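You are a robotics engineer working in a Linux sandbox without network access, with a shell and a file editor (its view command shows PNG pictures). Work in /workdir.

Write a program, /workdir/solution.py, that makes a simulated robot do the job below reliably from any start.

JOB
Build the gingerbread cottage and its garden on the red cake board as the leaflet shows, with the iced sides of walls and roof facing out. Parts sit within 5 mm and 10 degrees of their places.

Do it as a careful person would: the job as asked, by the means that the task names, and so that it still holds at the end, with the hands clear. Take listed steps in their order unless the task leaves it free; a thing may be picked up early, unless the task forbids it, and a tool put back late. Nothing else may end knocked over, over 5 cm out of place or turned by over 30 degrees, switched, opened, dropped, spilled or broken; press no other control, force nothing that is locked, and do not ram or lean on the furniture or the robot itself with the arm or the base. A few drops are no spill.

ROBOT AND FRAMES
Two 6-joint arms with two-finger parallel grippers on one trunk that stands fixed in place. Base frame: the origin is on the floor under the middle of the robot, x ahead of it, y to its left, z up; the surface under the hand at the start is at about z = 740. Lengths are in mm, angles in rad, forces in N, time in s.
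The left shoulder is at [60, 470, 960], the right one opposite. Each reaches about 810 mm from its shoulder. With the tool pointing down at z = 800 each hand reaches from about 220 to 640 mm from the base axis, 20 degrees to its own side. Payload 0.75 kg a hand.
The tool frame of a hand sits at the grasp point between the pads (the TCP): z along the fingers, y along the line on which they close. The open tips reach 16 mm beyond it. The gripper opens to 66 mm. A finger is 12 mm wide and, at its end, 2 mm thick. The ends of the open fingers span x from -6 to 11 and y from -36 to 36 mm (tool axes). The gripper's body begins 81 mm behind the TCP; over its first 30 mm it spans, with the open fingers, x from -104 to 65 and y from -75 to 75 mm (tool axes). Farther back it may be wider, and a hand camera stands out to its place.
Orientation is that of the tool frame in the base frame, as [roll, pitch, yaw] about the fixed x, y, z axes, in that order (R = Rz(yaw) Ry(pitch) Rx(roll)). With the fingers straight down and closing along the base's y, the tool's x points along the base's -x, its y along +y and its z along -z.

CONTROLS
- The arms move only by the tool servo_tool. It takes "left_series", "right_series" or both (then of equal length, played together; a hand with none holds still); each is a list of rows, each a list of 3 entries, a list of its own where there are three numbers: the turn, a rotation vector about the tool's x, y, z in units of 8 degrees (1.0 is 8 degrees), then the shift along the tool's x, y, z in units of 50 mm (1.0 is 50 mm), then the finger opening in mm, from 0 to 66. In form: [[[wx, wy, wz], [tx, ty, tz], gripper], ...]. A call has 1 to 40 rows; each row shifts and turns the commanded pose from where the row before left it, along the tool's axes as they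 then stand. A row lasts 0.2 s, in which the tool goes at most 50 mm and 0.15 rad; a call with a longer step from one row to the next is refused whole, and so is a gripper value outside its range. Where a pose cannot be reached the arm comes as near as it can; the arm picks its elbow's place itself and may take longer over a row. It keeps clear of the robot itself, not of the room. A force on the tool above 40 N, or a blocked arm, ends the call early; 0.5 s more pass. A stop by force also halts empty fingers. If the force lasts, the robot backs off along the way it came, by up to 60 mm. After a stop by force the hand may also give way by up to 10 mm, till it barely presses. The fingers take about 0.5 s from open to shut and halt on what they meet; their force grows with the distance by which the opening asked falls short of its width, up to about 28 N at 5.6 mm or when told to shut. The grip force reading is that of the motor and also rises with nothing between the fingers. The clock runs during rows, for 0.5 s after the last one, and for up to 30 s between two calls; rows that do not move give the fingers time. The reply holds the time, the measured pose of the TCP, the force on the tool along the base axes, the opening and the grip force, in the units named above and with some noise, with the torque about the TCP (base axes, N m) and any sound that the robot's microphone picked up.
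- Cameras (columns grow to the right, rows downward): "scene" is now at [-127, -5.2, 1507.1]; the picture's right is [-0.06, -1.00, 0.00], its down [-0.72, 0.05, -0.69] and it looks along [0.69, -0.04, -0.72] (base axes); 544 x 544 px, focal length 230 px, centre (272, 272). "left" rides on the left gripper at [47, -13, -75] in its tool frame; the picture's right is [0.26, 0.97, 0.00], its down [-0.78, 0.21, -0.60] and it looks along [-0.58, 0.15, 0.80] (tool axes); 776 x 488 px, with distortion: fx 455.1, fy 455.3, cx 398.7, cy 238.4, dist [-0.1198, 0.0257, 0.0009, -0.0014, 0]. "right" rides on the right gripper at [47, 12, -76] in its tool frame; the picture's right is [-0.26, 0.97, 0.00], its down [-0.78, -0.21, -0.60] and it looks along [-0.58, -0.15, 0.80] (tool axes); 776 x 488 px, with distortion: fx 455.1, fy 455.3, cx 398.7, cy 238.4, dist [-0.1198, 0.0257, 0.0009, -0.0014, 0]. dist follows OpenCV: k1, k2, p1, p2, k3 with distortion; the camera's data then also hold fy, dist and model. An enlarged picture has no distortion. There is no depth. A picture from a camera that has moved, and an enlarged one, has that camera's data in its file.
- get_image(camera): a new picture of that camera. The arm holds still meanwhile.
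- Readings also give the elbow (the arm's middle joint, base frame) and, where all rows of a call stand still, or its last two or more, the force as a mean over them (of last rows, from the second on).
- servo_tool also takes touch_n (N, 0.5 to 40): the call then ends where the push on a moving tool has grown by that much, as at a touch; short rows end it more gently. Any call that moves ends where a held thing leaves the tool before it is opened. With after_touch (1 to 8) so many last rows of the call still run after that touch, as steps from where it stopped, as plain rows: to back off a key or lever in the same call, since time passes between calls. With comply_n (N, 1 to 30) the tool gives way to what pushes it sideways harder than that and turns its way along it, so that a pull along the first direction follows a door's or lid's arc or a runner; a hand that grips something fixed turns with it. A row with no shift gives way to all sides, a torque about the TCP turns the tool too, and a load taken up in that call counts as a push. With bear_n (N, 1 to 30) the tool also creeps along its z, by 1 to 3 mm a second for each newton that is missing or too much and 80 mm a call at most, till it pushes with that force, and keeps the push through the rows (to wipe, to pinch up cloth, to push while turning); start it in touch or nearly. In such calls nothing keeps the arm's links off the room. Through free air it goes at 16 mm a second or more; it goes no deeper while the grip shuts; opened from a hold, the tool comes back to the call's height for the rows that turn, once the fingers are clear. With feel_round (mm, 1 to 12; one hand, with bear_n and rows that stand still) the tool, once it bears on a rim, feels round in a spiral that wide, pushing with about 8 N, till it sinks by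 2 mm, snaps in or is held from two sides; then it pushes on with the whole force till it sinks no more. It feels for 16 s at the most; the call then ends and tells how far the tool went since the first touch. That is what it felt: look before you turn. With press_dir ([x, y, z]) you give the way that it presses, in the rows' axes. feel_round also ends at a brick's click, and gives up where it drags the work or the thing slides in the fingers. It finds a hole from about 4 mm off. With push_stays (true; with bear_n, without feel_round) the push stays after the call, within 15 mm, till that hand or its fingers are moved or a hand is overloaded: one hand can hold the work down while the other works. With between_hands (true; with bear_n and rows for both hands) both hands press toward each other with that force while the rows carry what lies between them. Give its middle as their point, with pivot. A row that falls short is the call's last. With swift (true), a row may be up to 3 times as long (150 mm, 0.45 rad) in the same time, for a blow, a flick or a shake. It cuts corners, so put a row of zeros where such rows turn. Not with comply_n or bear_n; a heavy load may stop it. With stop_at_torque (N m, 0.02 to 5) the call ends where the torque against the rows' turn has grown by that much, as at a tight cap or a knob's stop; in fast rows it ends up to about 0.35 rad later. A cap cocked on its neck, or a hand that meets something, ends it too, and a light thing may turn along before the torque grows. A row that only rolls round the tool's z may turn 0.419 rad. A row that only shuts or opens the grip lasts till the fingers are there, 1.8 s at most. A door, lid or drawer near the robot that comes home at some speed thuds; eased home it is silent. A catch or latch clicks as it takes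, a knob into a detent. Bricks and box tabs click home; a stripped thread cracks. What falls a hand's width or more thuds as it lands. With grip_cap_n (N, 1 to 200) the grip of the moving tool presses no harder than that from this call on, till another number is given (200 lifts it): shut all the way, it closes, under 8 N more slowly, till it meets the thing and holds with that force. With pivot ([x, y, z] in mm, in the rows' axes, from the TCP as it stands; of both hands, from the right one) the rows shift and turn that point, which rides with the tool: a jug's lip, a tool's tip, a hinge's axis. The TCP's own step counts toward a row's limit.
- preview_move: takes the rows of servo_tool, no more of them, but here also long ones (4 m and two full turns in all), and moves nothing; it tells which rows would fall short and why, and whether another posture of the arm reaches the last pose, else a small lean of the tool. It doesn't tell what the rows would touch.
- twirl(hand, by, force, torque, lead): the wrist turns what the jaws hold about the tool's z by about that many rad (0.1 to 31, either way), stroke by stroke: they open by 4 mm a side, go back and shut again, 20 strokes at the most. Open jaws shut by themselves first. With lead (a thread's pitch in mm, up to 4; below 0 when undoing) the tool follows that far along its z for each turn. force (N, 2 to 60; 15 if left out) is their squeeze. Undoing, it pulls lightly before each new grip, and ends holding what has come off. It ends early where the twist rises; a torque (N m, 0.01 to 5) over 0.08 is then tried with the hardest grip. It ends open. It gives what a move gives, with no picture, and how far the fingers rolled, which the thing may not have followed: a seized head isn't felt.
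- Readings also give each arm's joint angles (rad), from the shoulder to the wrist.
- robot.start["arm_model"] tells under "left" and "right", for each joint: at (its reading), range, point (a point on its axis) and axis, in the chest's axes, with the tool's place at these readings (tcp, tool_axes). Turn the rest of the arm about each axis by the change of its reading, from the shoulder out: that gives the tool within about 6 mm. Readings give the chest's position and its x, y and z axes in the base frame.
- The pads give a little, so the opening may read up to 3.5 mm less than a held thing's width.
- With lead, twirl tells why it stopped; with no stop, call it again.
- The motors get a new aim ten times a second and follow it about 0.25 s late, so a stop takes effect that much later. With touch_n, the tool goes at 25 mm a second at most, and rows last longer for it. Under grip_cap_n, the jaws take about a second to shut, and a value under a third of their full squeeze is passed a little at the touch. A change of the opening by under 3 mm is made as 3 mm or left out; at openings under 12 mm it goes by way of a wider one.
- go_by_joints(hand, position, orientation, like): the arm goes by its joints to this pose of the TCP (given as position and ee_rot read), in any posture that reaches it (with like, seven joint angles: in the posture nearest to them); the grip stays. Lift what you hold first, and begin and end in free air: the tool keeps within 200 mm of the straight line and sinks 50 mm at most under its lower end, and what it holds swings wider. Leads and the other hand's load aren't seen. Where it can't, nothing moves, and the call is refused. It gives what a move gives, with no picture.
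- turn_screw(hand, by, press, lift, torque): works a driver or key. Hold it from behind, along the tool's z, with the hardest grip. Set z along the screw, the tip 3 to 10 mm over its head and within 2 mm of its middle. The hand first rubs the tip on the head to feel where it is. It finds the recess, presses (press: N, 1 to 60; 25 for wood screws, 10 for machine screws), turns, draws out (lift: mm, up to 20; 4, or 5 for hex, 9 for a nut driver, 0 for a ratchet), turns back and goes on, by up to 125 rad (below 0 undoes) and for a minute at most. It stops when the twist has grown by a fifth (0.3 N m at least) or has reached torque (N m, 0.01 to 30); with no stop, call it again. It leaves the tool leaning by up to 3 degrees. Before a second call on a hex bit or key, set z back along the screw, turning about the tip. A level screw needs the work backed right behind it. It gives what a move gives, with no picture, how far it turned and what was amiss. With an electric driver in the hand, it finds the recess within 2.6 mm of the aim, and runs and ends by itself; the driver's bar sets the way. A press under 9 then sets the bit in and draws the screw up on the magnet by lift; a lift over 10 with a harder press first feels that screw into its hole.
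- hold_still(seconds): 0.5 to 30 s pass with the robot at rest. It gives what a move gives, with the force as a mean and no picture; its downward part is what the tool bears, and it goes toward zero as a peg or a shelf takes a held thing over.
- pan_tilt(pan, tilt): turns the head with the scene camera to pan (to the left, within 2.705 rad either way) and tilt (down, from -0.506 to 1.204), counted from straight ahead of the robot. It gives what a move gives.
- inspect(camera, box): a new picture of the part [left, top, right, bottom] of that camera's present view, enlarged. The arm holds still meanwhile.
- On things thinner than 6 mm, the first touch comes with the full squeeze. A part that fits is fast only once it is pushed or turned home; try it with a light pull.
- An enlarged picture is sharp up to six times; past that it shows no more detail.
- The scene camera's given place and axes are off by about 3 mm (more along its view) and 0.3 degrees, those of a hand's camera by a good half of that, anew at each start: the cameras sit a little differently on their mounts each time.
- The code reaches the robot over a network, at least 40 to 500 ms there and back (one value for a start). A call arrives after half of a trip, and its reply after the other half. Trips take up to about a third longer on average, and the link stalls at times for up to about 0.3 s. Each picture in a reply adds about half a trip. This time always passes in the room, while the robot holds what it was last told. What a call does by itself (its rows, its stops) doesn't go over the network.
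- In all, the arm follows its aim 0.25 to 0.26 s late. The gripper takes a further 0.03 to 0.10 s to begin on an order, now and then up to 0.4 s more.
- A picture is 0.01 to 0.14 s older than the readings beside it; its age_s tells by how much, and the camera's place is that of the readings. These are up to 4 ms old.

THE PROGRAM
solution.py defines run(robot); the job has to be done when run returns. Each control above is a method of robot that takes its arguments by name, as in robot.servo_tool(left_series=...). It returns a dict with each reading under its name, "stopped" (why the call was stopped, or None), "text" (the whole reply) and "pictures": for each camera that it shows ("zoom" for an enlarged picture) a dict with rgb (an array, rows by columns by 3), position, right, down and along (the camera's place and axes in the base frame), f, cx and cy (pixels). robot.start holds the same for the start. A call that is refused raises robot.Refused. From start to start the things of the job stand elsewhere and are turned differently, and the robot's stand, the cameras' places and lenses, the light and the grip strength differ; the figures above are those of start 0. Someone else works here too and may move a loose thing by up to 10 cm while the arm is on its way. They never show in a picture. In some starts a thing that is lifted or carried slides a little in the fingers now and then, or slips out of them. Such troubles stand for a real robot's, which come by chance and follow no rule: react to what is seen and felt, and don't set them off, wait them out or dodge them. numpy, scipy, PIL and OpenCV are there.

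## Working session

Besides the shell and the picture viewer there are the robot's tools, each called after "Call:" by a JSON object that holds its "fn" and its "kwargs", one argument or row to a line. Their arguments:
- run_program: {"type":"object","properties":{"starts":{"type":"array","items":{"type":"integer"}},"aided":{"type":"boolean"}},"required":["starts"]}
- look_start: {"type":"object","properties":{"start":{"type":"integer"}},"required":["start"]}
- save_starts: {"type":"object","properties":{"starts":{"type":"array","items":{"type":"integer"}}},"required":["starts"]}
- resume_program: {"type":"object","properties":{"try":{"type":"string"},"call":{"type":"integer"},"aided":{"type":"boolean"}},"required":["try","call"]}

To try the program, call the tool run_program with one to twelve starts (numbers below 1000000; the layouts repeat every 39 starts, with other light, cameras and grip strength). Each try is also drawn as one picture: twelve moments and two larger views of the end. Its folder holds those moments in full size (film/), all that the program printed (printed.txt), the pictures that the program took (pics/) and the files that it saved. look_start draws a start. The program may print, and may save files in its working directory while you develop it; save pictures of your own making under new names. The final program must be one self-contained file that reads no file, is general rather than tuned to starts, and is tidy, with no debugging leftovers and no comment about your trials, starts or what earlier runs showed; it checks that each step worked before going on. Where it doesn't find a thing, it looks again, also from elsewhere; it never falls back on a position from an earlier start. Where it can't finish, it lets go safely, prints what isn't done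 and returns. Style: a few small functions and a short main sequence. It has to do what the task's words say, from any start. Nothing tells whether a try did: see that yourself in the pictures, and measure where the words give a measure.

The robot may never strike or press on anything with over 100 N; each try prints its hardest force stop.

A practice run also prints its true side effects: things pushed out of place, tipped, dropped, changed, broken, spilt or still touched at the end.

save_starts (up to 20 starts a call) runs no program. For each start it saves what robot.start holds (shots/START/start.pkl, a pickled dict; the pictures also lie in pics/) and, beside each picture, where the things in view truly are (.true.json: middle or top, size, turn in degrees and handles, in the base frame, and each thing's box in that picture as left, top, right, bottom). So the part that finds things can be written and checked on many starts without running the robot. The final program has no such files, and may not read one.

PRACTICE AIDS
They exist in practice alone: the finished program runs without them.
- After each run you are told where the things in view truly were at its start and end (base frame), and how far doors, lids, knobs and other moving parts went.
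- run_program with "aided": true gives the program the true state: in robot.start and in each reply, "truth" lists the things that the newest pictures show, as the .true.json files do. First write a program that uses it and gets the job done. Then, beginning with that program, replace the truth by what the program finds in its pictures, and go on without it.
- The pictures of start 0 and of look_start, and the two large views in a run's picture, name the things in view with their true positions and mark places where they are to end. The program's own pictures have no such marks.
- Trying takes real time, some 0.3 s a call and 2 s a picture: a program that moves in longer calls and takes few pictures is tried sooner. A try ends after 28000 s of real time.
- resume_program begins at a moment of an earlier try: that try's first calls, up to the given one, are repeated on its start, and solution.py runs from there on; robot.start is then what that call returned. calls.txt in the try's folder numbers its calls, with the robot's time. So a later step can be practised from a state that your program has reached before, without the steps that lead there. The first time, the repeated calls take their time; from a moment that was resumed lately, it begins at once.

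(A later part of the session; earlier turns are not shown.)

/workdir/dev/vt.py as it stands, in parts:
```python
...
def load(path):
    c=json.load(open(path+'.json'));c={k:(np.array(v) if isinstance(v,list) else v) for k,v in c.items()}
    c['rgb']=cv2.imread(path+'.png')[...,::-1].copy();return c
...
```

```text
truly, at the end (base frame, mm): gingerbread side wall middle [581.0, 5.0, 785.0], turned 179.0 degrees; gingerbread side wall middle [581.0, -85.0, 785.0], turned 0.0 degrees; gingerbread door gable middle [536.0, -39.0, 807.0], turned -90.0 degrees; gingerbread window gable middle [625.0, -41.0, 807.0], turned 90.0 degrees; sugar door middle [512.0, -58.0, 773.0], turned 180.0 degrees; gingerbread roof panel middle [581.0, -2.0, 834.0], turned 179.0 degrees; gingerbread roof panel middle [580.0, -78.0, 834.0], turned -1.0 degrees; gingerbread chimney middle [581.0, -41.0, 875.0], turned -91.0 degrees; tree cookie middle [620.0, -149.0, 788.0], turned -90.0 degrees; tree cookie middle [552.0, 68.0, 788.0], turned -90.0 degrees; tree cookie middle [622.0, 68.0, 788.0], turned -90.0 degrees; lollipop middle [489.0, -135.0, 783.0], turned -109.0 degrees; lollipop middle [490.0, 56.0, 783.0], turned 150.0 degrees; gingerbread fence middle [432.0, -136.0, 770.0], turned -90.0 degrees; gingerbread fence middle [434.0, 58.0, 770.0], turned 90.0 degrees; gumdrop middle [475.0, -9.0, 762.0], turned 55.0 degrees
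Setback: the right arm fell short.
All parts are in their places.

start 5: the program ran to its end; ended at 3517 s after 1961 calls; force stops 2, the hardest at 40 N; side effects: none; picture: runs/020_start5/film.png
truly, at the start (base frame, mm): gingerbread side wall middle [440.0, 233.0, 785.0], turned -88.0 degrees; gingerbread side wall middle [494.0, 236.0, 785.0], turned -88.0 degrees; gingerbread door gable middle [656.0, 242.0, 807.0], turned -88.0 degrees; gingerbread window gable middle [709.0, 244.0, 807.0], turned -88.0 degrees; sugar door middle [460.0, 344.0, 773.0], turned 2.0 degrees; gingerbread roof panel middle [548.0, 238.0, 798.0], turned -88.0 degrees; gingerbread roof panel middle [602.0, 240.0, 798.0], turned -88.0 degrees; gingerbread chimney middle [535.0, 347.0, 771.0], turned -88.0 degrees; tree cookie middle [643.0, -259.0, 788.0], turned -91.0 degrees; tree cookie middle [643.0, -334.0, 788.0], turned -91.0 degrees; tree cookie middle [642.0, -409.0, 788.0], turned -91.0 degrees; gingerbread fence middle [513.0, -283.0, 770.0], turned -91.0 degrees; gingerbread fence middle [512.0, -383.0, 770.0], turned -91.0 degrees; gumdrop middle [473.0, -382.0, 762.0], turned 105.0 degrees; gumdrop middle [473.0, -423.0, 762.0], turned -148.0 degrees; biscuit rack middle [574.0, 264.0, 756.0], turned -88.0 degrees
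truly, at the end (base frame, mm): gingerbread side wall middle [629.0, 6.0, 785.0], turned 180.0 degrees; gingerbread side wall middle [628.0, -84.0, 785.0], turned -1.0 degrees; gingerbread door gable middle [583.0, -39.0, 807.0], turned -90.0 degrees; gingerbread window gable middle [674.0, -39.0, 807.0], turned 90.0 degrees; sugar door middle [560.0, -58.0, 773.0], turned 179.0 degrees; gingerbread roof panel middle [629.0, -1.0, 834.0], turned 180.0 degrees; gingerbread roof panel middle [629.0, -77.0, 834.0], turned 0.0 degrees; gingerbread chimney middle [627.0, -40.0, 875.0], turned -90.0 degrees; tree cookie middle [668.0, -148.0, 788.0], turned -91.0 degrees; tree cookie middle [600.0, 69.0, 788.0], turned -91.0 degrees; tree cookie middle [670.0, 68.0, 788.0], turned -91.0 degrees; lollipop middle [538.0, -134.0, 783.0], turned -122.0 degrees; gingerbread fence middle [480.0, -134.0, 770.0], turned -91.0 degrees; gingerbread fence middle [483.0, 60.0, 770.0], turned 90.0 degrees; gumdrop middle [519.0, -67.0, 763.0], turned 57.0 degrees; gumdrop middle [523.0, -8.0, 762.0], turned -141.0 degrees
Setback: stopped in row 9 (right hand): the held thing left the tool; the commanded pose is now the measured one.
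Setback: the purple gumdrop is not where it was thought to be.
Setback: the purple gumdrop is not to be found.
Setback: the purple gumdrop is not where it was thought to be.
Setback: stopped in row 3 (right hand): the force on the tool passed its limit at 40 N (the readings are from after the stop); the commanded pose is now the measured one.
Setback: the purple gumdrop is not where it was thought to be.
Setback: the purple gumdrop is not to be found.
Setback: the purple gumdrop is not to be found.
Setback: the purple gumdrop is not to be found.
Setback: the purple gumdrop is not to be found.
Setback: stopped in row 6 (left hand): the force on the tool passed its limit at 40 N (the readings are from after the stop); the commanded pose is now the measured one.
All parts are in their places.

start 3: the program ran to its end; ended at 2155 s after 1369 calls; force stops 1, the hardest at 40 N; side effects: none; picture: runs/020_start3/film.png
truly, at the start (base frame, mm): gingerbread side wall middle [340.0, 180.0, 785.0], turned -90.0 degrees; gingerbread side wall middle [394.0, 180.0, 785.0], turned -90.0 degrees; gingerbread door gable middle [556.0, 180.0, 807.0], turned -90.0 degrees; gingerbread window gable middle [610.0, 180.0, 807.0], turned -90.0 degrees; sugar door middle [365.0, 290.0, 773.0], turned 0.0 degrees; gingerbread roof panel middle [448.0, 180.0, 798.0], turned -90.0 degrees; gingerbread roof panel middle [502.0, 180.0, 798.0], turned -90.0 degrees; gingerbread chimney middle [320.0, 282.0, 771.0], turned -6.0 degrees; tree cookie middle [553.0, -298.0, 788.0], turned -92.0 degrees; tree cookie middle [550.0, -373.0, 788.0], turned -92.0 degrees; tree cookie middle [547.0, -448.0, 788.0], turned -92.0 degrees; lollipop middle [458.0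, -283.0, 759.0], turned 60.0 degrees; lollipop middle [334.0, -370.0, 757.0], turned -125.0 degrees; gingerbread fence middle [422.0, -318.0, 770.0], turned -92.0 degrees; gingerbread fence middle [418.0, -418.0, 770.0], turned -92.0 degrees; gumdrop middle [393.0, -259.0, 762.0], turned 133.0 degrees
truly, at the end (base frame, mm): gingerbread side wall middle [493.0, -42.0, 785.0], turned 180.0 degrees; gingerbread side wall middle [492.0, -132.0, 785.0], turned 0.0 degrees; gingerbread door gable middle [448.0, -86.0, 807.0], turned -91.0 degrees; gingerbread window gable middle [538.0, -87.0, 807.0], turned 89.0 degrees; sugar door middle [422.0, -106.0, 773.0], turned -1.0 degrees; gingerbread roof panel middle [494.0, -49.0, 834.0], turned 180.0 degrees; gingerbread roof panel middle [492.0, -125.0, 834.0], turned 0.0 degrees; gingerbread chimney middle [494.0, -87.0, 875.0], turned 90.0 degrees; tree cookie middle [531.0, -196.0, 788.0], turned -91.0 degrees; tree cookie middle [463.0, 21.0, 788.0], turned 89.0 degrees; tree cookie middle [533.0, 20.0, 788.0], turned -91.0 degrees; lollipop middle [428.0, -181.0, 759.0], turned -141.0 degrees; lollipop middle [401.0, 9.0, 783.0], turned -63.0 degrees; gingerbread fence middle [343.0, -182.0, 770.0], turned 89.0 degrees; gingerbread fence middle [345.0, 11.0, 770.0], turned -90.0 degrees; gumdrop middle [385.0, -56.0, 762.0], turned -7.0 degrees
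Setback: stopped in row 1 (right hand): the force on the tool passed its limit at 40 N (the readings are from after the stop); the commanded pose is now the measured one.
Setback: the lollipop is not where it was thought to be.
Setback: the purple gumdrop is not where it was thought to be.
Setback: the purple gumdrop is not where it was thought to be.
Setback: no way to bring the purple gumdrop to its place.
Setback: no way to bring the purple gumdrop to its place.
Setback: no way to bring the purple gumdrop to its place.
Setback: no way to bring the purple gumdrop to its place.
Setback: no way to bring the purple gumdrop to its place.
Setback: no way to bring the purple gumdrop to its place.
Setback: no way to bring the purple gumdrop to its place.
Setback: no way to bring the purple gumdrop to its place.
Setback: no way to bring the purple gumdrop to its place.
Setback: no way to bring the purple gumdrop to its place.
Setback: no way to bring the purple gumdrop to its place.
Setback: no way to bring the purple gumdrop to its place.
Setback: no way to bring the purple gumdrop to its place.
Setback: no way to bring the purple gumdrop to its place.
Setback: no way to bring the purple gumdrop to its place.
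Setback: no way to bring the purple gumdrop to its place.
Setback: no way to bring the purple gumdrop to its place.
Setback: no way to bring the purple gumdrop to its place.
Setback: no way to bring the purple gumdrop to its place.
Setback: no way to bring the purple gumdrop to its place.
Setback: no way to bring the purple gumdrop to its place.
Setback: no way to bring the purple gumdrop to its place.
Setback: no way to bring the purple gumdrop to its place.
Stopped: the purple gumdrop could not be set in its place.
Not in place: purple gumdrop, yellow gumdrop, yellow gumdrop.

start 10: the program ran to its end; ended at 2374 s after 1681 calls; force stops 1, the hardest at 40 N; side effects: none; picture: runs/020_start10/film.png
truly, at the start (base frame, mm): gingerbread side wall middle [442.0, 338.0, 785.0], turned -93.0 degrees; gingerbread side wall middle [496.0, 335.0, 785.0], turned -93.0 degrees; gingerbread door gable middle [658.0, 326.0, 807.0], turned -93.0 degrees; gingerbread window gable middle [712.0, 323.0, 807.0], turned -93.0 degrees; sugar door middle [473.0, 446.0, 773.0], turned -3.0 degrees; gingerbread roof panel middle [550.0, 332.0, 798.0], turned -93.0 degrees; gingerbread roof panel middle [604.0, 329.0, 798.0], turned -93.0 degrees; gingerbread chimney middle [548.0, 442.0, 771.0], turned -93.0 degrees; tree cookie middle [638.0, -165.0, 788.0], turned -95.0 degrees; tree cookie middle [632.0, -239.0, 788.0], turned -95.0 degrees; tree cookie middle [626.0, -314.0, 788.0], turned -95.0 degrees; lollipop middle [572.0, -115.0, 754.0], turned -53.0 degrees; lollipop middle [597.0, -270.0, 759.0], turned -82.0 degrees; gingerbread fence middle [507.0, -179.0, 770.0], turned -95.0 degrees; gingerbread fence middle [499.0, -279.0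, 770.0], turned -95.0 degrees; gumdrop middle [462.0, -176.0, 762.0], turned 122.0 degrees
truly, at the end (base frame, mm): gingerbread side wall middle [630.0, 113.0, 785.0], turned -179.0 degrees; gingerbread side wall middle [631.0, 23.0, 785.0], turned 1.0 degrees; gingerbread door gable middle [586.0, 68.0, 807.0], turned -90.0 degrees; gingerbread window gable middle [675.0, 68.0, 807.0], turned 91.0 degrees; gingerbread roof panel middle [630.0, 106.0, 834.0], turned -180.0 degrees; gingerbread roof panel middle [630.0, 30.0, 834.0], turned 0.0 degrees; gingerbread chimney middle [629.0, 67.0, 875.0], turned 90.0 degrees; tree cookie middle [677.0, -39.0, 788.0], turned -89.0 degrees; tree cookie middle [605.0, 177.0, 788.0], turned -89.0 degrees; tree cookie middle [675.0, 178.0, 788.0], turned -89.0 degrees; lollipop middle [540.0, -27.0, 783.0], turned 81.0 degrees; lollipop middle [540.0, 163.0, 783.0], turned 130.0 degrees; gingerbread fence middle [484.0, -29.0, 770.0], turned 91.0 degrees; gingerbread fence middle [481.0, 164.0, 770.0], turned -89.0 degrees; gumdrop middle [523.0, 98.0, 762.0], turned 49.0 degrees; biscuit rack middle [579.0, 357.0, 756.0], turned -93.0 degrees
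Setback: stopped in row 9 (left hand): the held thing left the tool; the commanded pose is now the measured one.
Setback: the door is not where it was thought to be.
Setback: too far for the right arm.
Setback: stopped in row 7 (left hand): the force on the tool passed its limit at 40 N (the readings are from after the stop); the commanded pose is now the measured one.
Setback: too far for the right arm.
Setback: no way to bring the tree to its place.
Setback: no way to bring the tree to its place.
Setback: no way to bring the tree to its place.
Setback: no way to bring the tree to its place.
Setback: no way to bring the tree to its place.
Setback: no way to bring the tree to its place.
Setback: no way to bring the tree to its place.
Setback: no way to bring the tree to its place.
Setback: no way to bring the tree to its place.
Setback: no way to bring the tree to its place.
Setback: no way to bring the tree to its place.
Setback: no way to bring the tree to its place.
Setback: no way to bring the tree to its place.
Setback: no way to bring the tree to its place.
Setback: no way to bring the tree to its place.
Setback: no way to bring the tree to its place.
Setback: no way to bring the tree to its place.
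Setback: no way to bring the tree to its place.
Setback: no way to bring the tree to its place.
Setback: no way to bring the tree to its place.
Setback: no way to bring the tree to its place.
Setback: no way to bring the tree to its place.
Setback: no way to bring the tree to its place.
Setback: no way to bring the tree to its place.
Setback: no way to bring the tree to its place.
Stopped: the tree could not be set in its place.
Not in place: tree.

start 16: the program ran to its end; ended at 2126 s after 1605 calls; force stops 0; side effects: none; picture: runs/020_start16/film.png
truly, at the start (base frame, mm): gingerbread side wall middle [293.0, 125.0, 785.0], turned -89.0 degrees; gingerbread side wall middle [347.0, 126.0, 785.0], turned -89.0 degrees; gingerbread door gable middle [509.0, 130.0, 807.0], turned -89.0 degrees; gingerbread window gable middle [563.0, 132.0, 807.0], turned -89.0 degrees; sugar door middle [316.0, 236.0, 773.0], turned 1.0 degrees; gingerbread roof panel middle [401.0, 128.0, 798.0], turned -89.0 degrees; gingerbread roof panel middle [455.0, 129.0, 798.0], turned -89.0 degrees; gingerbread chimney middle [391.0, 237.0, 771.0], turned -89.0 degrees; tree cookie middle [495.0, -350.0, 788.0], turned -90.0 degrees; tree cookie middle [495.0, -425.0, 788.0], turned -90.0 degrees; tree cookie middle [495.0, -500.0, 788.0], turned -90.0 degrees; lollipop middle [419.0, -360.0, 759.0], turned -56.0 degrees; lollipop middle [395.0, -536.0, 759.0], turned 90.0 degrees; gingerbread fence middle [365.0, -375.0, 770.0], turned -90.0 degrees; gingerbread fence middle [365.0, -475.0, 770.0], turned -90.0 degrees; gumdrop middle [467.0, -384.0, 762.0], turned -151.0 degrees
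truly, at the end (base frame, mm): gingerbread side wall middle [481.0, -92.0, 785.0], turned -179.0 degrees; gingerbread side wall middle [481.0, -182.0, 785.0], turned 1.0 degrees; gingerbread door gable middle [436.0, -138.0, 807.0], turned -90.0 degrees; gingerbread window gable middle [526.0, -136.0, 807.0], turned 91.0 degrees; sugar door middle [413.0, -156.0, 773.0], turned 0.0 degrees; gingerbread roof panel middle [481.0, -99.0, 835.0], turned -179.0 degrees; gingerbread roof panel middle [481.0, -175.0, 834.0], turned 1.0 degrees; gingerbread chimney middle [482.0, -137.0, 876.0], turned -89.0 degrees; tree cookie middle [522.0, -244.0, 788.0], turned -90.0 degrees; tree cookie middle [450.0, -29.0, 788.0], turned -90.0 degrees; tree cookie middle [521.0, -29.0, 788.0], turned -90.0 degrees; lollipop middle [388.0, -43.0, 783.0], turned 116.0 degrees; lollipop middle [390.0, -233.0, 783.0], turned 85.0 degrees; gingerbread fence middle [334.0, -235.0, 770.0], turned 90.0 degrees; gingerbread fence middle [333.0, -41.0, 770.0], turned 90.0 degrees; gumdrop middle [374.0, -168.0, 764.0], turned 9.0 degrees
Setback: the side wall has caught on its way in.
Setback: the purple gumdrop is not to be found.
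All parts are in their places.

start 24: the program ran to its end; ended at 3018 s after 1729 calls; force stops 0; side effects: none; picture: runs/020_start24/film.png
truly, at the start (base frame, mm): gingerbread side wall middle [341.0, 237.0, 785.0], turned -87.0 degrees; gingerbread side wall middle [395.0, 240.0, 785.0], turned -87.0 degrees; gingerbread door gable middle [557.0, 249.0, 807.0], turned -87.0 degrees; gingerbread window gable middle [611.0, 252.0, 807.0], turned -87.0 degrees; sugar door middle [360.0, 349.0, 773.0], turned 3.0 degrees; gingerbread roof panel middle [449.0, 243.0, 798.0], turned -87.0 degrees; gingerbread roof panel middle [503.0, 246.0, 798.0], turned -87.0 degrees; gingerbread chimney middle [435.0, 353.0, 771.0], turned -87.0 degrees; tree cookie middle [553.0, -256.0, 788.0], turned -88.0 degrees; tree cookie middle [556.0, -331.0, 788.0], turned -88.0 degrees; tree cookie middle [558.0, -406.0, 788.0], turned -88.0 degrees; lollipop middle [484.0, -283.0, 783.0], turned -88.0 degrees; lollipop middle [610.0, -424.0, 759.0], turned -120.0 degrees; gingerbread fence middle [424.0, -285.0, 770.0], turned -88.0 degrees; gingerbread fence middle [428.0, -385.0, 770.0], turned -88.0 degrees; gumdrop middle [394.0, -245.0, 762.0], turned 5.0 degrees
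truly, at the end (base frame, mm): gingerbread side wall middle [521.0, 16.0, 785.0], turned 180.0 degrees; gingerbread side wall middle [521.0, -74.0, 785.0], turned 0.0 degrees; gingerbread door gable middle [476.0, -29.0, 807.0], turned -90.0 degrees; gingerbread window gable middle [566.0, -29.0, 807.0], turned 91.0 degrees; sugar door middle [453.0, -49.0, 773.0], turned 0.0 degrees; gingerbread roof panel middle [520.0, 9.0, 834.0], turned -180.0 degrees; gingerbread roof panel middle [522.0, -67.0, 834.0], turned 0.0 degrees; gingerbread chimney middle [521.0, -30.0, 875.0], turned -90.0 degrees; tree cookie middle [562.0, -138.0, 788.0], turned -90.0 degrees; tree cookie middle [491.0, 79.0, 788.0], turned -90.0 degrees; tree cookie middle [561.0, 79.0, 788.0], turned -89.0 degrees; lollipop middle [430.0, 66.0, 783.0], turned 27.0 degrees; lollipop middle [430.0, -125.0, 783.0], turned 88.0 degrees; gingerbread fence middle [374.0, -127.0, 770.0], turned -90.0 degrees; gingerbread fence middle [374.0, 67.0, 770.0], turned 91.0 degrees; gumdrop middle [414.0, 1.0, 762.0], turned -159.0 degrees
Setback: the lollipop is not to be found.
Setback: the lollipop has caught on its way in.
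Setback: the purple gumdrop is not where it was thought to be.
Setback: the purple gumdrop is not where it was thought to be.
All parts are in their places.
```

```bash
cd /workdir && python -c "
import json;P=json.load(open('dev/params.json'));print({k:round(P[k],1) for k in ('tx0','tx1','ty','play','tree_h','trw') if k in P})"; for s in 25 26 34 10; do echo "== $s"; grep -E "=====|-----|plate" runs/020_start$s/dev.log | cut -c1-110 | grep -E "tree|board" | uniq | awk 'NR<=22'; grep "fit tree" runs/020_start$s/dev.log | tail -1 | cut -c1-220; done
```

```text
{'tx0': 86.0, 'tx1': 15.8, 'ty': 108.0, 'play': 1.1, 'tree_h': 12.0, 'trw': 9.0}
== 25
[4 8s] plate board at [ 536.3 -138.6] off home [ 536.3 -138.6  752.    -0.     0.1   -0.1]
[58 142s] plate board at [ 536.4 -138.6] off home [-0. -0. -0. -0.  0. -0.]
[83 189s] plate board at [ 442.7 -138.7] off home [-93.7  -0.2  -0.   -0.    0.   -0.1]
[144 276s] plate board at [ 442.7 -138.6] off home [-93.7  -0.1   0.    0.    0.   -0. ]
[593 908s] plate board at [ 442.6 -138.6] off home [-93.8  -0.1   0.    0.   -0.   -0. ]
[781 1214s] plate board at [ 442.6 -138.6] off home [-93.7  -0.1   0.   -0.    0.   -0. ]
[856 1318s] ===== 8 tree 118s [ 0.1 -0.  -0.8 -0.2 -0.7 -1. ]
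[902 1381s] ===== 9 tree 64s [ 0.8  0.4 -0.5 -0.2 -0.4  0.3]
[948 1442s] ===== 10 tree 60s [ 0.5 -0.5 -0.3  0.1 -0.3  0.6]
[994 1522s] plate board at [ 442.6 -138.6] off home [-93.8  -0.1   0.   -0.    0.   -0. ]
[1009 1554s] plate board at [ 442.6 -138.6] off home [-93.8  -0.1   0.   -0.    0.   -0. ]
[1076 1632s] plate board at [ 442.6 -138.6] off home [-93.8  -0.1  -0.   -0.    0.   -0. ]
[1171 1760s] plate board at [ 442.6 -138.6] off home [-93.7  -0.1  -0.   -0.    0.   -0. ]
[1280 1925s] plate board at [ 442.7 -138.6] off home [-93.7  -0.   -0.   -0.    0.   -0. ]
[1354 2015s] plate board at [ 442.7 -138.5] off home [-93.7   0.   -0.1   0.    0.   -0. ]
[1389 2064s] plate board at [ 442.8 -138.5] off home [-93.6   0.   -0.1  -0.    0.   -0. ]
[1414 2111s] plate board at [ 538.5 -137.7] off home [ 2.1  0.9 -0.2  0.   0.2 -0.1]
[1469 2186s] plate board at [ 538.5 -137.7] off home [ 2.1  0.9 -0.3  0.   0.3 -0.1]
[1542 2244s]    fit tree sup 0.93 agr 0.79 w1 cpu 0.1 moved [ 0.1 -0.  -0.1  0.1  0.   0.1]  est-true [10.1 -4.2 -8.3] tilt 11
== 26
[4 8s] plate board at [533.2  16.6] off home [533.2  16.6 752.   -0.1   0.1   0.1]
[64 173s] plate board at [533.   16.7] off home [-0.1 -0.1  0.   0.   0.  -0. ]
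[94 228s] plate board at [440.9  16.3] off home [-92.2  -0.4  -0.    0.    0.   -0.4]
[198 381s] plate board at [440.9  16.3] off home [-92.2  -0.4  -0.   -0.    0.   -0.4]
[483 767s] plate board at [441.   16.1] off home [-92.2  -0.6  -0.   -0.    0.1  -0.4]
[610 955s] plate board at [441.   16.2] off home [-92.2  -0.6  -0.   -0.    0.1  -0.4]
[738 1124s] ===== 8 tree 111s [ 0.1 -0.1 -0.6 -0.2 -0.6 -1.7]
[814 1230s] ===== 9 tree 106s [ 1.2 -0.2 -0.6 -0.3 -0.4 -1.5]
[858 1288s] ===== 10 tree 58s [ 0.1 -0.6 -0.8  0.  -0.3  0.2]
[1163 1738s] plate board at [441.1  16.2] off home [-92.   -0.5  -0.   -0.    0.1  -0.4]
[1265 1864s] plate board at [441.2  16.2] off home [-92.   -0.5  -0.   -0.    0.1  -0.4]
[1358 2006s] plate board at [441.1  16.2] off home [-92.   -0.6   0.   -0.1   0.1  -0.4]
[1385 2058s] plate board at [537.5  18.2] off home [ 4.4  1.4 -0.1 -0.1  0.1 -0. ]
[1446 2142s] plate board at [538.1  18.2] off home [ 4.9  1.5 -0.1 -0.1  0.1 -0.1]
[1519 2210s]    fit tree sup 0.93 agr 0.67 w1 cpu 0.1 moved [ 0.2  0.  -0.2  0.1  0.2  0.1]  est-true [ 6.9  3.1 -9.1] tilt 12
== 34
[4 6s] plate board at [581.3 -80.7] off home [581.3 -80.7 752.    0.    0.   -0.1]
[62 164s] plate board at [581.4 -80.9] off home [-0. -0. -0.  0.  0. -0.]
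[98 239s] plate board at [582.  -79.2] off home [ 0.6  1.6 -0.  -0.   0.   0.2]
[141 295s] plate board at [582. -79.] off home [ 0.6  1.8 -0.  -0.   0.   0.2]
[169 340s] plate board at [587.8 -72.4] off home [ 6.5  8.5 -0.  -0.   0.1  1. ]
[193 378s] plate board at [589.6 -71.1] off home [ 8.2  9.8 -0.  -0.   0.1  1.4]
[219 422s] plate board at [588.1 -71.6] off home [ 6.7  9.3 -0.  -0.   0.   3.9]
[286 523s] plate board at [588.1 -71.7] off home [ 6.7  9.2 -0.  -0.   0.   4. ]
[391 712s] plate board at [588.1 -71.7] off home [ 6.7  9.2 -0.  -0.   0.   4. ]
[420 764s] plate board at [532.5 -79.8] off home [-48.9   1.   -0.1  -0.    0.    1.4]
[444 814s] plate board at [442.5 -78.9] off home [-138.9    1.9   -0.1   -0.     0.    -0.2]
[508 910s] plate board at [442.5 -79. ] off home [-138.9    1.9   -0.1    0.    -0.    -0.3]
[923 1535s] plate board at [439.9 -81.4] off home [-141.5   -0.5   -0.1    0.1   -0.     0.8]
[1186 1935s] ===== 8 tree 142s [ 0.7 -0.4 -1.   0.  -0.5 -0.2]
[1270 2056s] ===== 9 tree 121s [ 1.3 -0.1 -1.2 -0.1 -0.5 -1.3]
[1318 2122s] ===== 10 tree 66s [-0.  -0.5 -0.3 -0.1 -0.2 -0.5]
[1382 2231s] plate board at [440.1 -81.3] off home [-141.3   -0.5   -0.1    0.1   -0.     0.8]
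[1493 2350s] plate board at [440.1 -81.4] off home [-141.3   -0.5   -0.2    0.1   -0.     0.8]
[1547 2437s] plate board at [440.1 -81.3] off home [-141.3   -0.5   -0.2    0.1   -0.     0.8]
[1722 2693s] plate board at [440.2 -81.2] off home [-141.2   -0.4   -0.2    0.1   -0.     0.8]
[1758 2754s] plate board at [440.2 -81.3] off home [-141.1   -0.4   -0.2    0.1    0.     0.8]
[1788 2814s] plate board at [584.5 -86.8] off home [ 3.1 -6.  -0.3  0.1  0.  -0.5]
[1962 3062s]    fit tree sup 0.88 agr 0.83 w1 cpu 0.1 moved [ 0.2 -0.  -0.2  0.1  0.   0.1]  est-true [ 5.1  4.4 -7.7] tilt 11
== 10
[4 8s] plate board at [591.9  70.4] off home [591.9  70.4 752.   -0.1  -0.1   0.3]
[58 138s] plate board at [591.8  70.5] off home [-0.  0. -0. -0. -0. -0.]
[79 178s] plate board at [533.4  75.5] off home [-58.4   5.    0.   -0.   -0.    2.1]
[101 224s] plate board at [440.4  69.5] off home [-151.5   -1.    -0.    -0.     0.    -0.4]
[435 672s] plate board at [440.4  69.3] off home [-151.5   -1.2   -0.    -0.     0.    -0.4]
[563 829s] plate board at [440.4  69.5] off home [-151.4   -1.    -0.1   -0.1    0.    -0.4]
[701 997s] ===== 8 tree 102s [ 0.8 -0.5 -0.4 -0.  -0.6 -1. ]
[778 1098s] ===== 9 tree 101s [ 1.3  0.2 -0.9 -0.1 -0.3 -1.9]
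[829 1160s] ===== 10 tree 62s [ 1.  -0.2 -1.5  0.  -0.8 -0. ]
[1027 1405s] plate board at [440.4  69.5] off home [-151.5   -1.    -0.1   -0.1    0.    -0.4]
[1215 1647s] plate board at [441.   71.7] off home [-150.9    1.2   -0.1   -0.1    0.    -1. ]
[1302 1745s] plate board at [441.   71.7] off home [-150.9    1.2   -0.1   -0.1    0.1   -1. ]
[1413 1912s] plate board at [441.   71.7] off home [-150.9    1.2   -0.1   -0.1    0.1   -1. ]
[1445 1970s] plate board at [592.5  74.1] off home [ 0.6  3.6 -0.2 -0.1 -0.   0.6]
[1597 2181s] plate board at [592.7  74. ] off home [ 0.9  3.5 -0.2 -0.1 -0.1  0.7]
[1681 2252s]    fit tree sup 0.89 agr 0.70 w1 cpu 0.1 moved [ 0.2  0.1 -0.2  0.   0.1  0. ]  est-true [13.8  7.4 -6.3] tilt 10
```

View /workdir/runs/020_start26/film.png

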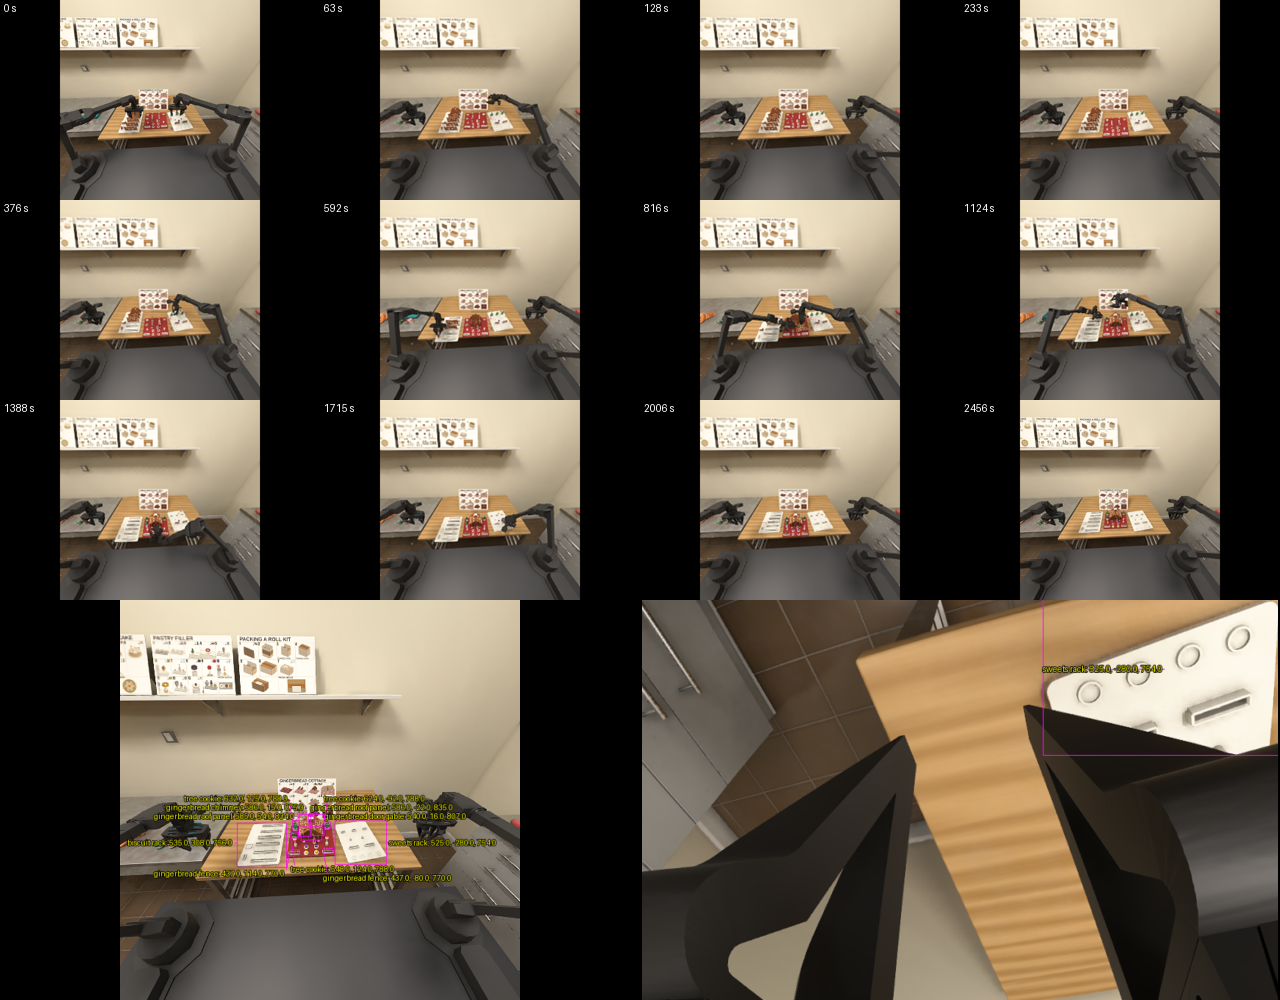

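```bash
cd /workdir && grep -h "END cpu" runs/020_start*/dev.log; cat > dev/tilts.py <<'EOF'
# when do things change their tilt? tilts.py RUN name
import sys,pickle,numpy as np
def recs(d):
    f=open(d+'/dev.pkl','rb')
    while True:
        try: yield pickle.load(f)
        except EOFError: return
last=None
for r in recs(sys.argv[1]):
    if r.get('truth'):
        s=[(np.round(t['centre']).astype(int).tolist(),t['tilt']) for t in r['truth'] if sys.argv[2] in t['name']]
        key=[t for _,t in s]
        if len(s)>=int(sys.argv[3]) and (last is None or len(key)!=len(last) or max(abs(np.array(key)-last))>=2): print(r['n'],int(r['t']),s);last=key
EOF
for s in 25 26 34 10 0 7 16; do echo == $s; python dev/tilts.py runs/020_start$s tree 3 | tail -5; grep -E "drag|=====" runs/020_start$s/dev.log | tail -8 | cut -c1-50 | tr '\n' ';'; echo; done
```

```text
[1600 2503s] END cpu 335.672808755
[1681 2252s] END cpu 460.394144167
[1605 2123s] END cpu 339.901330531
[927 1463s] END cpu 266.371758009
[1729 3010s] END cpu 401.221000281
[1542 2244s] END cpu 787.592181021
[1519 2210s] END cpu 603.019690163
[2220 3926s] END cpu 677.727146219
[1369 2155s] END cpu 382.292691599
[1962 3062s] END cpu 591.629885909
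[1961 3509s] END cpu 622.389419348
[1653 2234s] END cpu 311.494275236
== 25
4 8 [([595, -350, 788], 0), ([595, -425, 788], 0), ([595, -500, 788], 0)]
804 1252 [([595, -350, 788], 0), ([595, -425, 788], 0), ([384, -18, 861], 25)]
834 1300 [([595, -350, 788], 0), ([595, -425, 788], 0), ([523, -25, 824], 4)]
841 1306 [([595, -350, 788], 0), ([595, -425, 788], 0), ([527, -27, 815], 1)]
1414 2110 [([618, -243, 788], 9), ([552, -26, 788], 0), ([629, -26, 788], 11)]
[1122 1690s] ===== 13 fence 70s [ 0.1  0.2 -0.7 -0;[1167 1750s] ===== 14 fence 60s [ 0.9 -0.1 -1.5 -0;[1283 1925s] ===== 15 purple gumdrop 176s [ 1.5 -0;[1357 2015s] ===== 16 purple gumdrop 90s [ 0.6  0.;[1358 2015s] drag rack;[1389 2064s] drag board;[1465 2174s] ===== 17 yellow gumdrop 63s [ 0.3  0.;[1513 2234s] ===== 18 yellow gumdrop 60s [-0.7 -0.;
== 26
762 1165 [([584, -195, 788], 0), ([352, 39, 868], 45), ([528, 122, 788], 0)]
791 1210 [([584, -195, 788], 0), ([460, 119, 835], 0), ([528, 122, 788], 0)]
808 1224 [([584, -195, 788], 0), ([461, 121, 788], 2), ([528, 122, 788], 0)]
813 1229 [([584, -195, 788], 0), ([459, 122, 788], 0), ([528, 122, 788], 0)]
1385 2058 [([624, -92, 788], 0), ([548, 124, 788], 13), ([631, 125, 788], 12)]
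[1041 1529s] ===== 13 fence 73s [ 0.2  0.2  0.6 -0;[1088 1593s] ===== 14 fence 64s [ 0.4  0.4 -0.4 -0;[1268 1864s] ===== 15 purple gumdrop 271s [ 0.4 -0;[1323 1941s] ===== 16 purple gumdrop 78s [-0.1 -0.;[1326 1954s] drag rack;[1358 2006s] drag board;[1442 2129s] ===== 17 yellow gumdrop 71s [-0.6  0.;[1490 2197s] ===== 18 yellow gumdrop 68s [ 0.9  0.;
== 34
1156 1892 [([645, -300, 788], 0), ([645, -375, 788], 0), ([423, 41, 876], 50)]
1164 1914 [([645, -300, 788], 0), ([645, -375, 788], 0), ([527, 23, 824], 0)]
1213 1982 [([645, -300, 788], 0), ([375, -47, 874], 10), ([528, 23, 788], 0)]
1245 2030 [([645, -300, 788], 0), ([461, 23, 830], 0), ([528, 23, 788], 0)]
1788 2813 [([672, -200, 788], 0), ([610, 17, 788], 11), ([674, 17, 788], 0)]
[1543 2422s] ===== 13 fence 87s [ 0.7  0.2  0.1  0;[1594 2498s] ===== 14 fence 76s [ 1.7 -0.2 -0.8 -0;[1641 2569s] ===== 15 purple gumdrop 70s [ 0.3  0.;[1725 2693s] ===== 16 purple gumdrop 124s [ 0.5  0;[1726 2693s] drag rack;[1758 2754s] drag board;[1880 2967s] ===== 17 yellow gumdrop 154s [-0.3  0;[1932 3048s] ===== 18 yellow gumdrop 81s [-0.5 -0.;
== 10
680 981 [([638, -165, 788], 0), ([632, -239, 788], 0), ([520, 169, 828], 1)]
725 1034 [([638, -165, 788], 0), ([346, 76, 847], 25), ([521, 172, 788], 0)]
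755 1080 [([638, -165, 788], 0), ([454, 171, 833], 2), ([521, 172, 788], 0)]
768 1090 [([638, -165, 788], 0), ([450, 173, 806], 0), ([521, 172, 788], 0)]
1445 1970 [([677, -39, 788], 10), ([605, 177, 788], 9), ([675, 178, 788], 10)]
[1298 1733s] ===== 15 purple gumdrop 98s [ 1.1 -0.;[1359 1815s] ===== 16 purple gumdrop 82s [ 1.2 -0.;[1362 1830s] drag rack;[1384 1866s] SETBACK drag stopped in row 7 (left h;[1386 1871s] drag rack;[1413 1912s] drag board;[1600 2181s] ===== 17 yellow gumdrop 211s [ 0.4  0;[1652 2240s] ===== 18 yellow gumdrop 59s [-0.1 -0.;
== 0
777 1291 [([645, -300, 788], 0), ([645, -375, 788], 0), ([376, -105, 887], 41)]
809 1341 [([645, -300, 788], 0), ([645, -375, 788], 0), ([518, 13, 827], 3)]
815 1347 [([645, -300, 788], 0), ([645, -375, 788], 0), ([519, 11, 811], 1)]
917 1493 [([503, -220, 825], 2), ([450, 10, 788], 0), ([520, 11, 788], 0)]
930 1506 [([521, -205, 805], 0), ([450, 10, 788], 0), ([520, 11, 788], 0)]
[1315 2071s] ===== 15 purple gumdrop 211s [ 0.2  0;[1376 2156s] ===== 16 purple gumdrop 85s [ 0.5 -0.;[1379 2167s] drag rack;[1406 2214s] SETBACK drag stopped in row 8 (left h;[1408 2219s] drag rack;[1436 2266s] drag board;[1533 2412s] ===== 17 yellow gumdrop 88s [-0.6  0.;[1585 2489s] ===== 18 yellow gumdrop 78s [-0.2 -0.;
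== 7
4 7 [([595, -250, 788], 0), ([595, -325, 788], 0), ([595, -400, 788], 0)]
784 1167 [([595, -250, 788], 0), ([595, -325, 788], 0), ([384, 10, 859], 20)]
812 1217 [([595, -250, 788], 0), ([595, -325, 788], 0), ([526, 76, 828], 1)]
855 1269 [([595, -250, 788], 0), ([354, -23, 856], 27), ([530, 75, 788], 0)]
895 1323 [([595, -250, 788], 0), ([460, 84, 827], 1), ([530, 75, 788], 0)]
[1276 1736s] ===== 13 fence 72s [ 1.5  0.5 -2.2  0;[1322 1794s] ===== 14 fence 58s [ 1.3 -0.8 -1.8 -0;[1380 1872s] ===== 15 purple gumdrop 78s [-0.   0.;[1464 1973s] ===== 16 purple gumdrop 102s [-0.8  0;[1465 1973s] drag rack;[1494 2020s] drag board;[1585 2145s] ===== 17 yellow gumdrop 74s [-0.7  0.;[1638 2219s] ===== 18 yellow gumdrop 73s [ 0.3  0.;
== 16
4 8 [([495, -350, 788], 0), ([495, -425, 788], 0), ([495, -500, 788], 0)]
850 1150 [([495, -350, 788], 0), ([495, -425, 788], 0), ([384, 7, 880], 34)]
880 1201 [([495, -350, 788], 0), ([495, -425, 788], 0), ([517, -27, 823], 1)]
937 1268 [([495, -350, 788], 0), ([451, -26, 788], 2), ([521, -27, 788], 0)]
942 1273 [([495, -350, 788], 0), ([451, -27, 788], 0), ([521, -27, 788], 0)]
[1056 1417s] ===== 11 lollipop 78s [-2.1  0.1  0.5;[1117 1503s] ===== 12 lollipop 86s [-1.4 -0.5  0.5;[1187 1587s] ===== 13 fence 85s [ 0.6  0.3  0.1 -0;[1234 1655s] ===== 14 fence 68s [ 1.8 -0.1 -1.4 -0;[1396 1872s] ===== 15 purple gumdrop 216s [-0.8 -1;[1475 1968s] ===== 16 purple gumdrop 96s [ 0.1 -1.;[1531 2041s] ===== 17 yellow gumdrop 61s [-0.2 -0.;[1590 2114s] ===== 18 yellow gumdrop 72s [ 0.1  0.;
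```

```bash
cd /workdir && cat dev/lg.sh; for s in 0 34 29 21 25 26 5 3 10; do echo "== $s"; grep -n "stopped" runs/020_start$s/dev.log | grep '!!' | cut -d: -f1 | while read l; do head -n $l runs/020_start$s/dev.log | grep -E "^\[[0-9]+ [0-9]+s\] (pick_up|hand_over|ease_in|drag|let_go|set_down)" | tail -1 | cut -c1-70 | tr '\n' ' '; sed -n "$((l-1))p" runs/020_start$s/dev.log | cut -c1-110 | tr '\n' ' '; sed -n "${l}p" runs/020_start$s/dev.log | cut -c1-90; done; done
```

```text
#!/bin/bash
# lg.sh RUN n0 n1 [width] [all]: the log between two calls
awk -v a=$2 -v b=$3 '{n=substr($1,2)+0} n>=a && n<=b' /workdir/runs/$1/dev.log | if [ -z "$5" ]; then grep -v "   steer\|   home"; else cat; fi | sed -E 's/ agr ([0-9. ]+) w([0-9]) cpu [0-9.]+/ \1 w\2/; s/ q \[.*//; s/ +/ /g; s/\[ /[/g; s/^\[([0-9]+) [0-9]+s\]/\1/' | cut -c1-${4:-150}
== 0
[1379 2167s] drag rack [1403 2207s]    steer left [21.2 -1.   0.7 -0.2  0.   0. ] left [-13.5  -1.9  -1.6   1.    1.9  -0.8] calls 1 [1404 2209s] !! ['stopped in row 8 (left hand): the force on the tool passed its limit at 
== 34
[63 164s] pick_up lollipop [92 228s]    home right left [ 1.6  2.7  6.7 -0.5 -0.9 -0. ] calls 2 [93 229s] !! ['stopped in row 2 (right hand): the force on the tool passed its limit at 40
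[101 239s] pick_up lollipop [136 285s]    shut right 18.8 [137 287s] !! ['stopped in row 5 (right hand): the held thing left the tool; the commanded
[394 712s] drag board [415 749s]    steer right [-30.    3.8  -0.8  -0.1   1.   -0.5] left [ 5.8 -5.1  2.4  0.5 -0.3 -0.9] calls 1 [416 751s] !! ['stopped in row 8 (right hand): the held thing left the tool; the commanded
== 29
[101 278s] pick_up purple gumdrop [115 298s]    fit purple gumdrop sup 0.74 agr 0.63 0.78 w1 cpu 0.2 moved [ 0.4  0.  -0.2  0.6  0.4 -0.1] right [116 301s] !! ['stopped in row 2 (right hand): the force on the tool passed its limit at 4
== 21
[462 743s] pick_up chimney [470 758s]    fit chimney sup 0.48 agr 0.73 0.76 w1 cpu 0.4 moved [ 0.1 -0.5 -1.9 -3.7  0.5 -2.2] left [ 0.2   [471 761s] !! ['stopped in row 7 (left hand): the force on the tool passed its limit at 42
[462 743s] pick_up chimney [471 761s] !! ['stopped in row 7 (left hand): the force on the tool passed its limit at 42 N (the readings are [472 763s] !! ['stopped in row 4 (left hand): the held thing left the tool; the commanded 
== 25
[968 1478s] ease_in lollipop right site [987 1504s]       misfit h 7.2 max 7.2 aside 0.4 [988 1506s] !! ['stopped in row 9 (right hand): the held thing left the tool; the commande
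== 26
[1137 1702s] pick_up purple gumdrop [1157 1726s]    fit purple gumdrop sup 0.93 agr 0.66 0.81 w1 cpu 0.2 moved [ 0.3 -0.2 -0.3  0.1 -0.4  0.3] rig [1159 1728s] !! ['stopped in row 2 (right hand): the force on the tool passed its limit at
[1166 1738s] pick_up purple gumdrop [1180 1759s]    fit purple gumdrop sup 0.93 agr 0.65 0.80 w1 cpu 0.2 moved [ 0.1  0.  -0.3 -0.4 -1.1 -0. ] rig [1182 1762s] !! ['stopped in row 2 (right hand): the force on the tool passed its limit at
== 5
[58 164s] drag board [72 193s]    steer right [-27.9   5.1  -0.8  -0.1   0.9   0.1] left [ 8.5 -5.8  1.8  0.1 -0.1 -1.2] calls 1 [73 196s] !! ['stopped in row 9 (right hand): the held thing left the tool; the commanded 
[1415 2464s] pick_up purple gumdrop [1435 2497s]    steer right [-4.4 -5.9 -6.6  7.  -3.4 -4. ] left [ 8.8  1.  20.5  0.8 -2.2  0.1] calls 1 [1436 2498s] !! ['stopped in row 3 (right hand): the force on the tool passed its limit at
[1729 3136s] drag rack [1752 3179s]    steer left [20.2  0.2  0.7 -0.2  0.1  0.2] left [-14.8  -0.7  -1.4   0.8   2.2  -0.7] calls 1 [1753 3181s] !! ['stopped in row 6 (left hand): the force on the tool passed its limit at 
== 3
[953 1516s] pick_up lollipop [980 1546s]    home right left [ 1.7 -0.   2.7 -0.3 -0.9 -0.7] calls 1 [981 1547s] !! ['stopped in row 1 (right hand): the force on the tool passed its limit at 
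== 10
[58 138s] drag board [74 163s]    steer left [-26.6  -4.8  -0.8   0.2   0.6  -0.2] left [ 7.3  6.1  1.9  0.2 -0.7  1. ] calls 1 [75 167s] !! ['stopped in row 9 (left hand): the held thing left the tool; the commanded p
[1362 1830s] drag rack [1381 1860s]    steer left [21.5 -0.5  1.2 -0.3  0.  -0.4] left [-12.4   1.5  -2.8   0.2   2.4  -0.3] calls 1 [1382 1862s] !! ['stopped in row 7 (left hand): the force on the tool passed its limit at 
```

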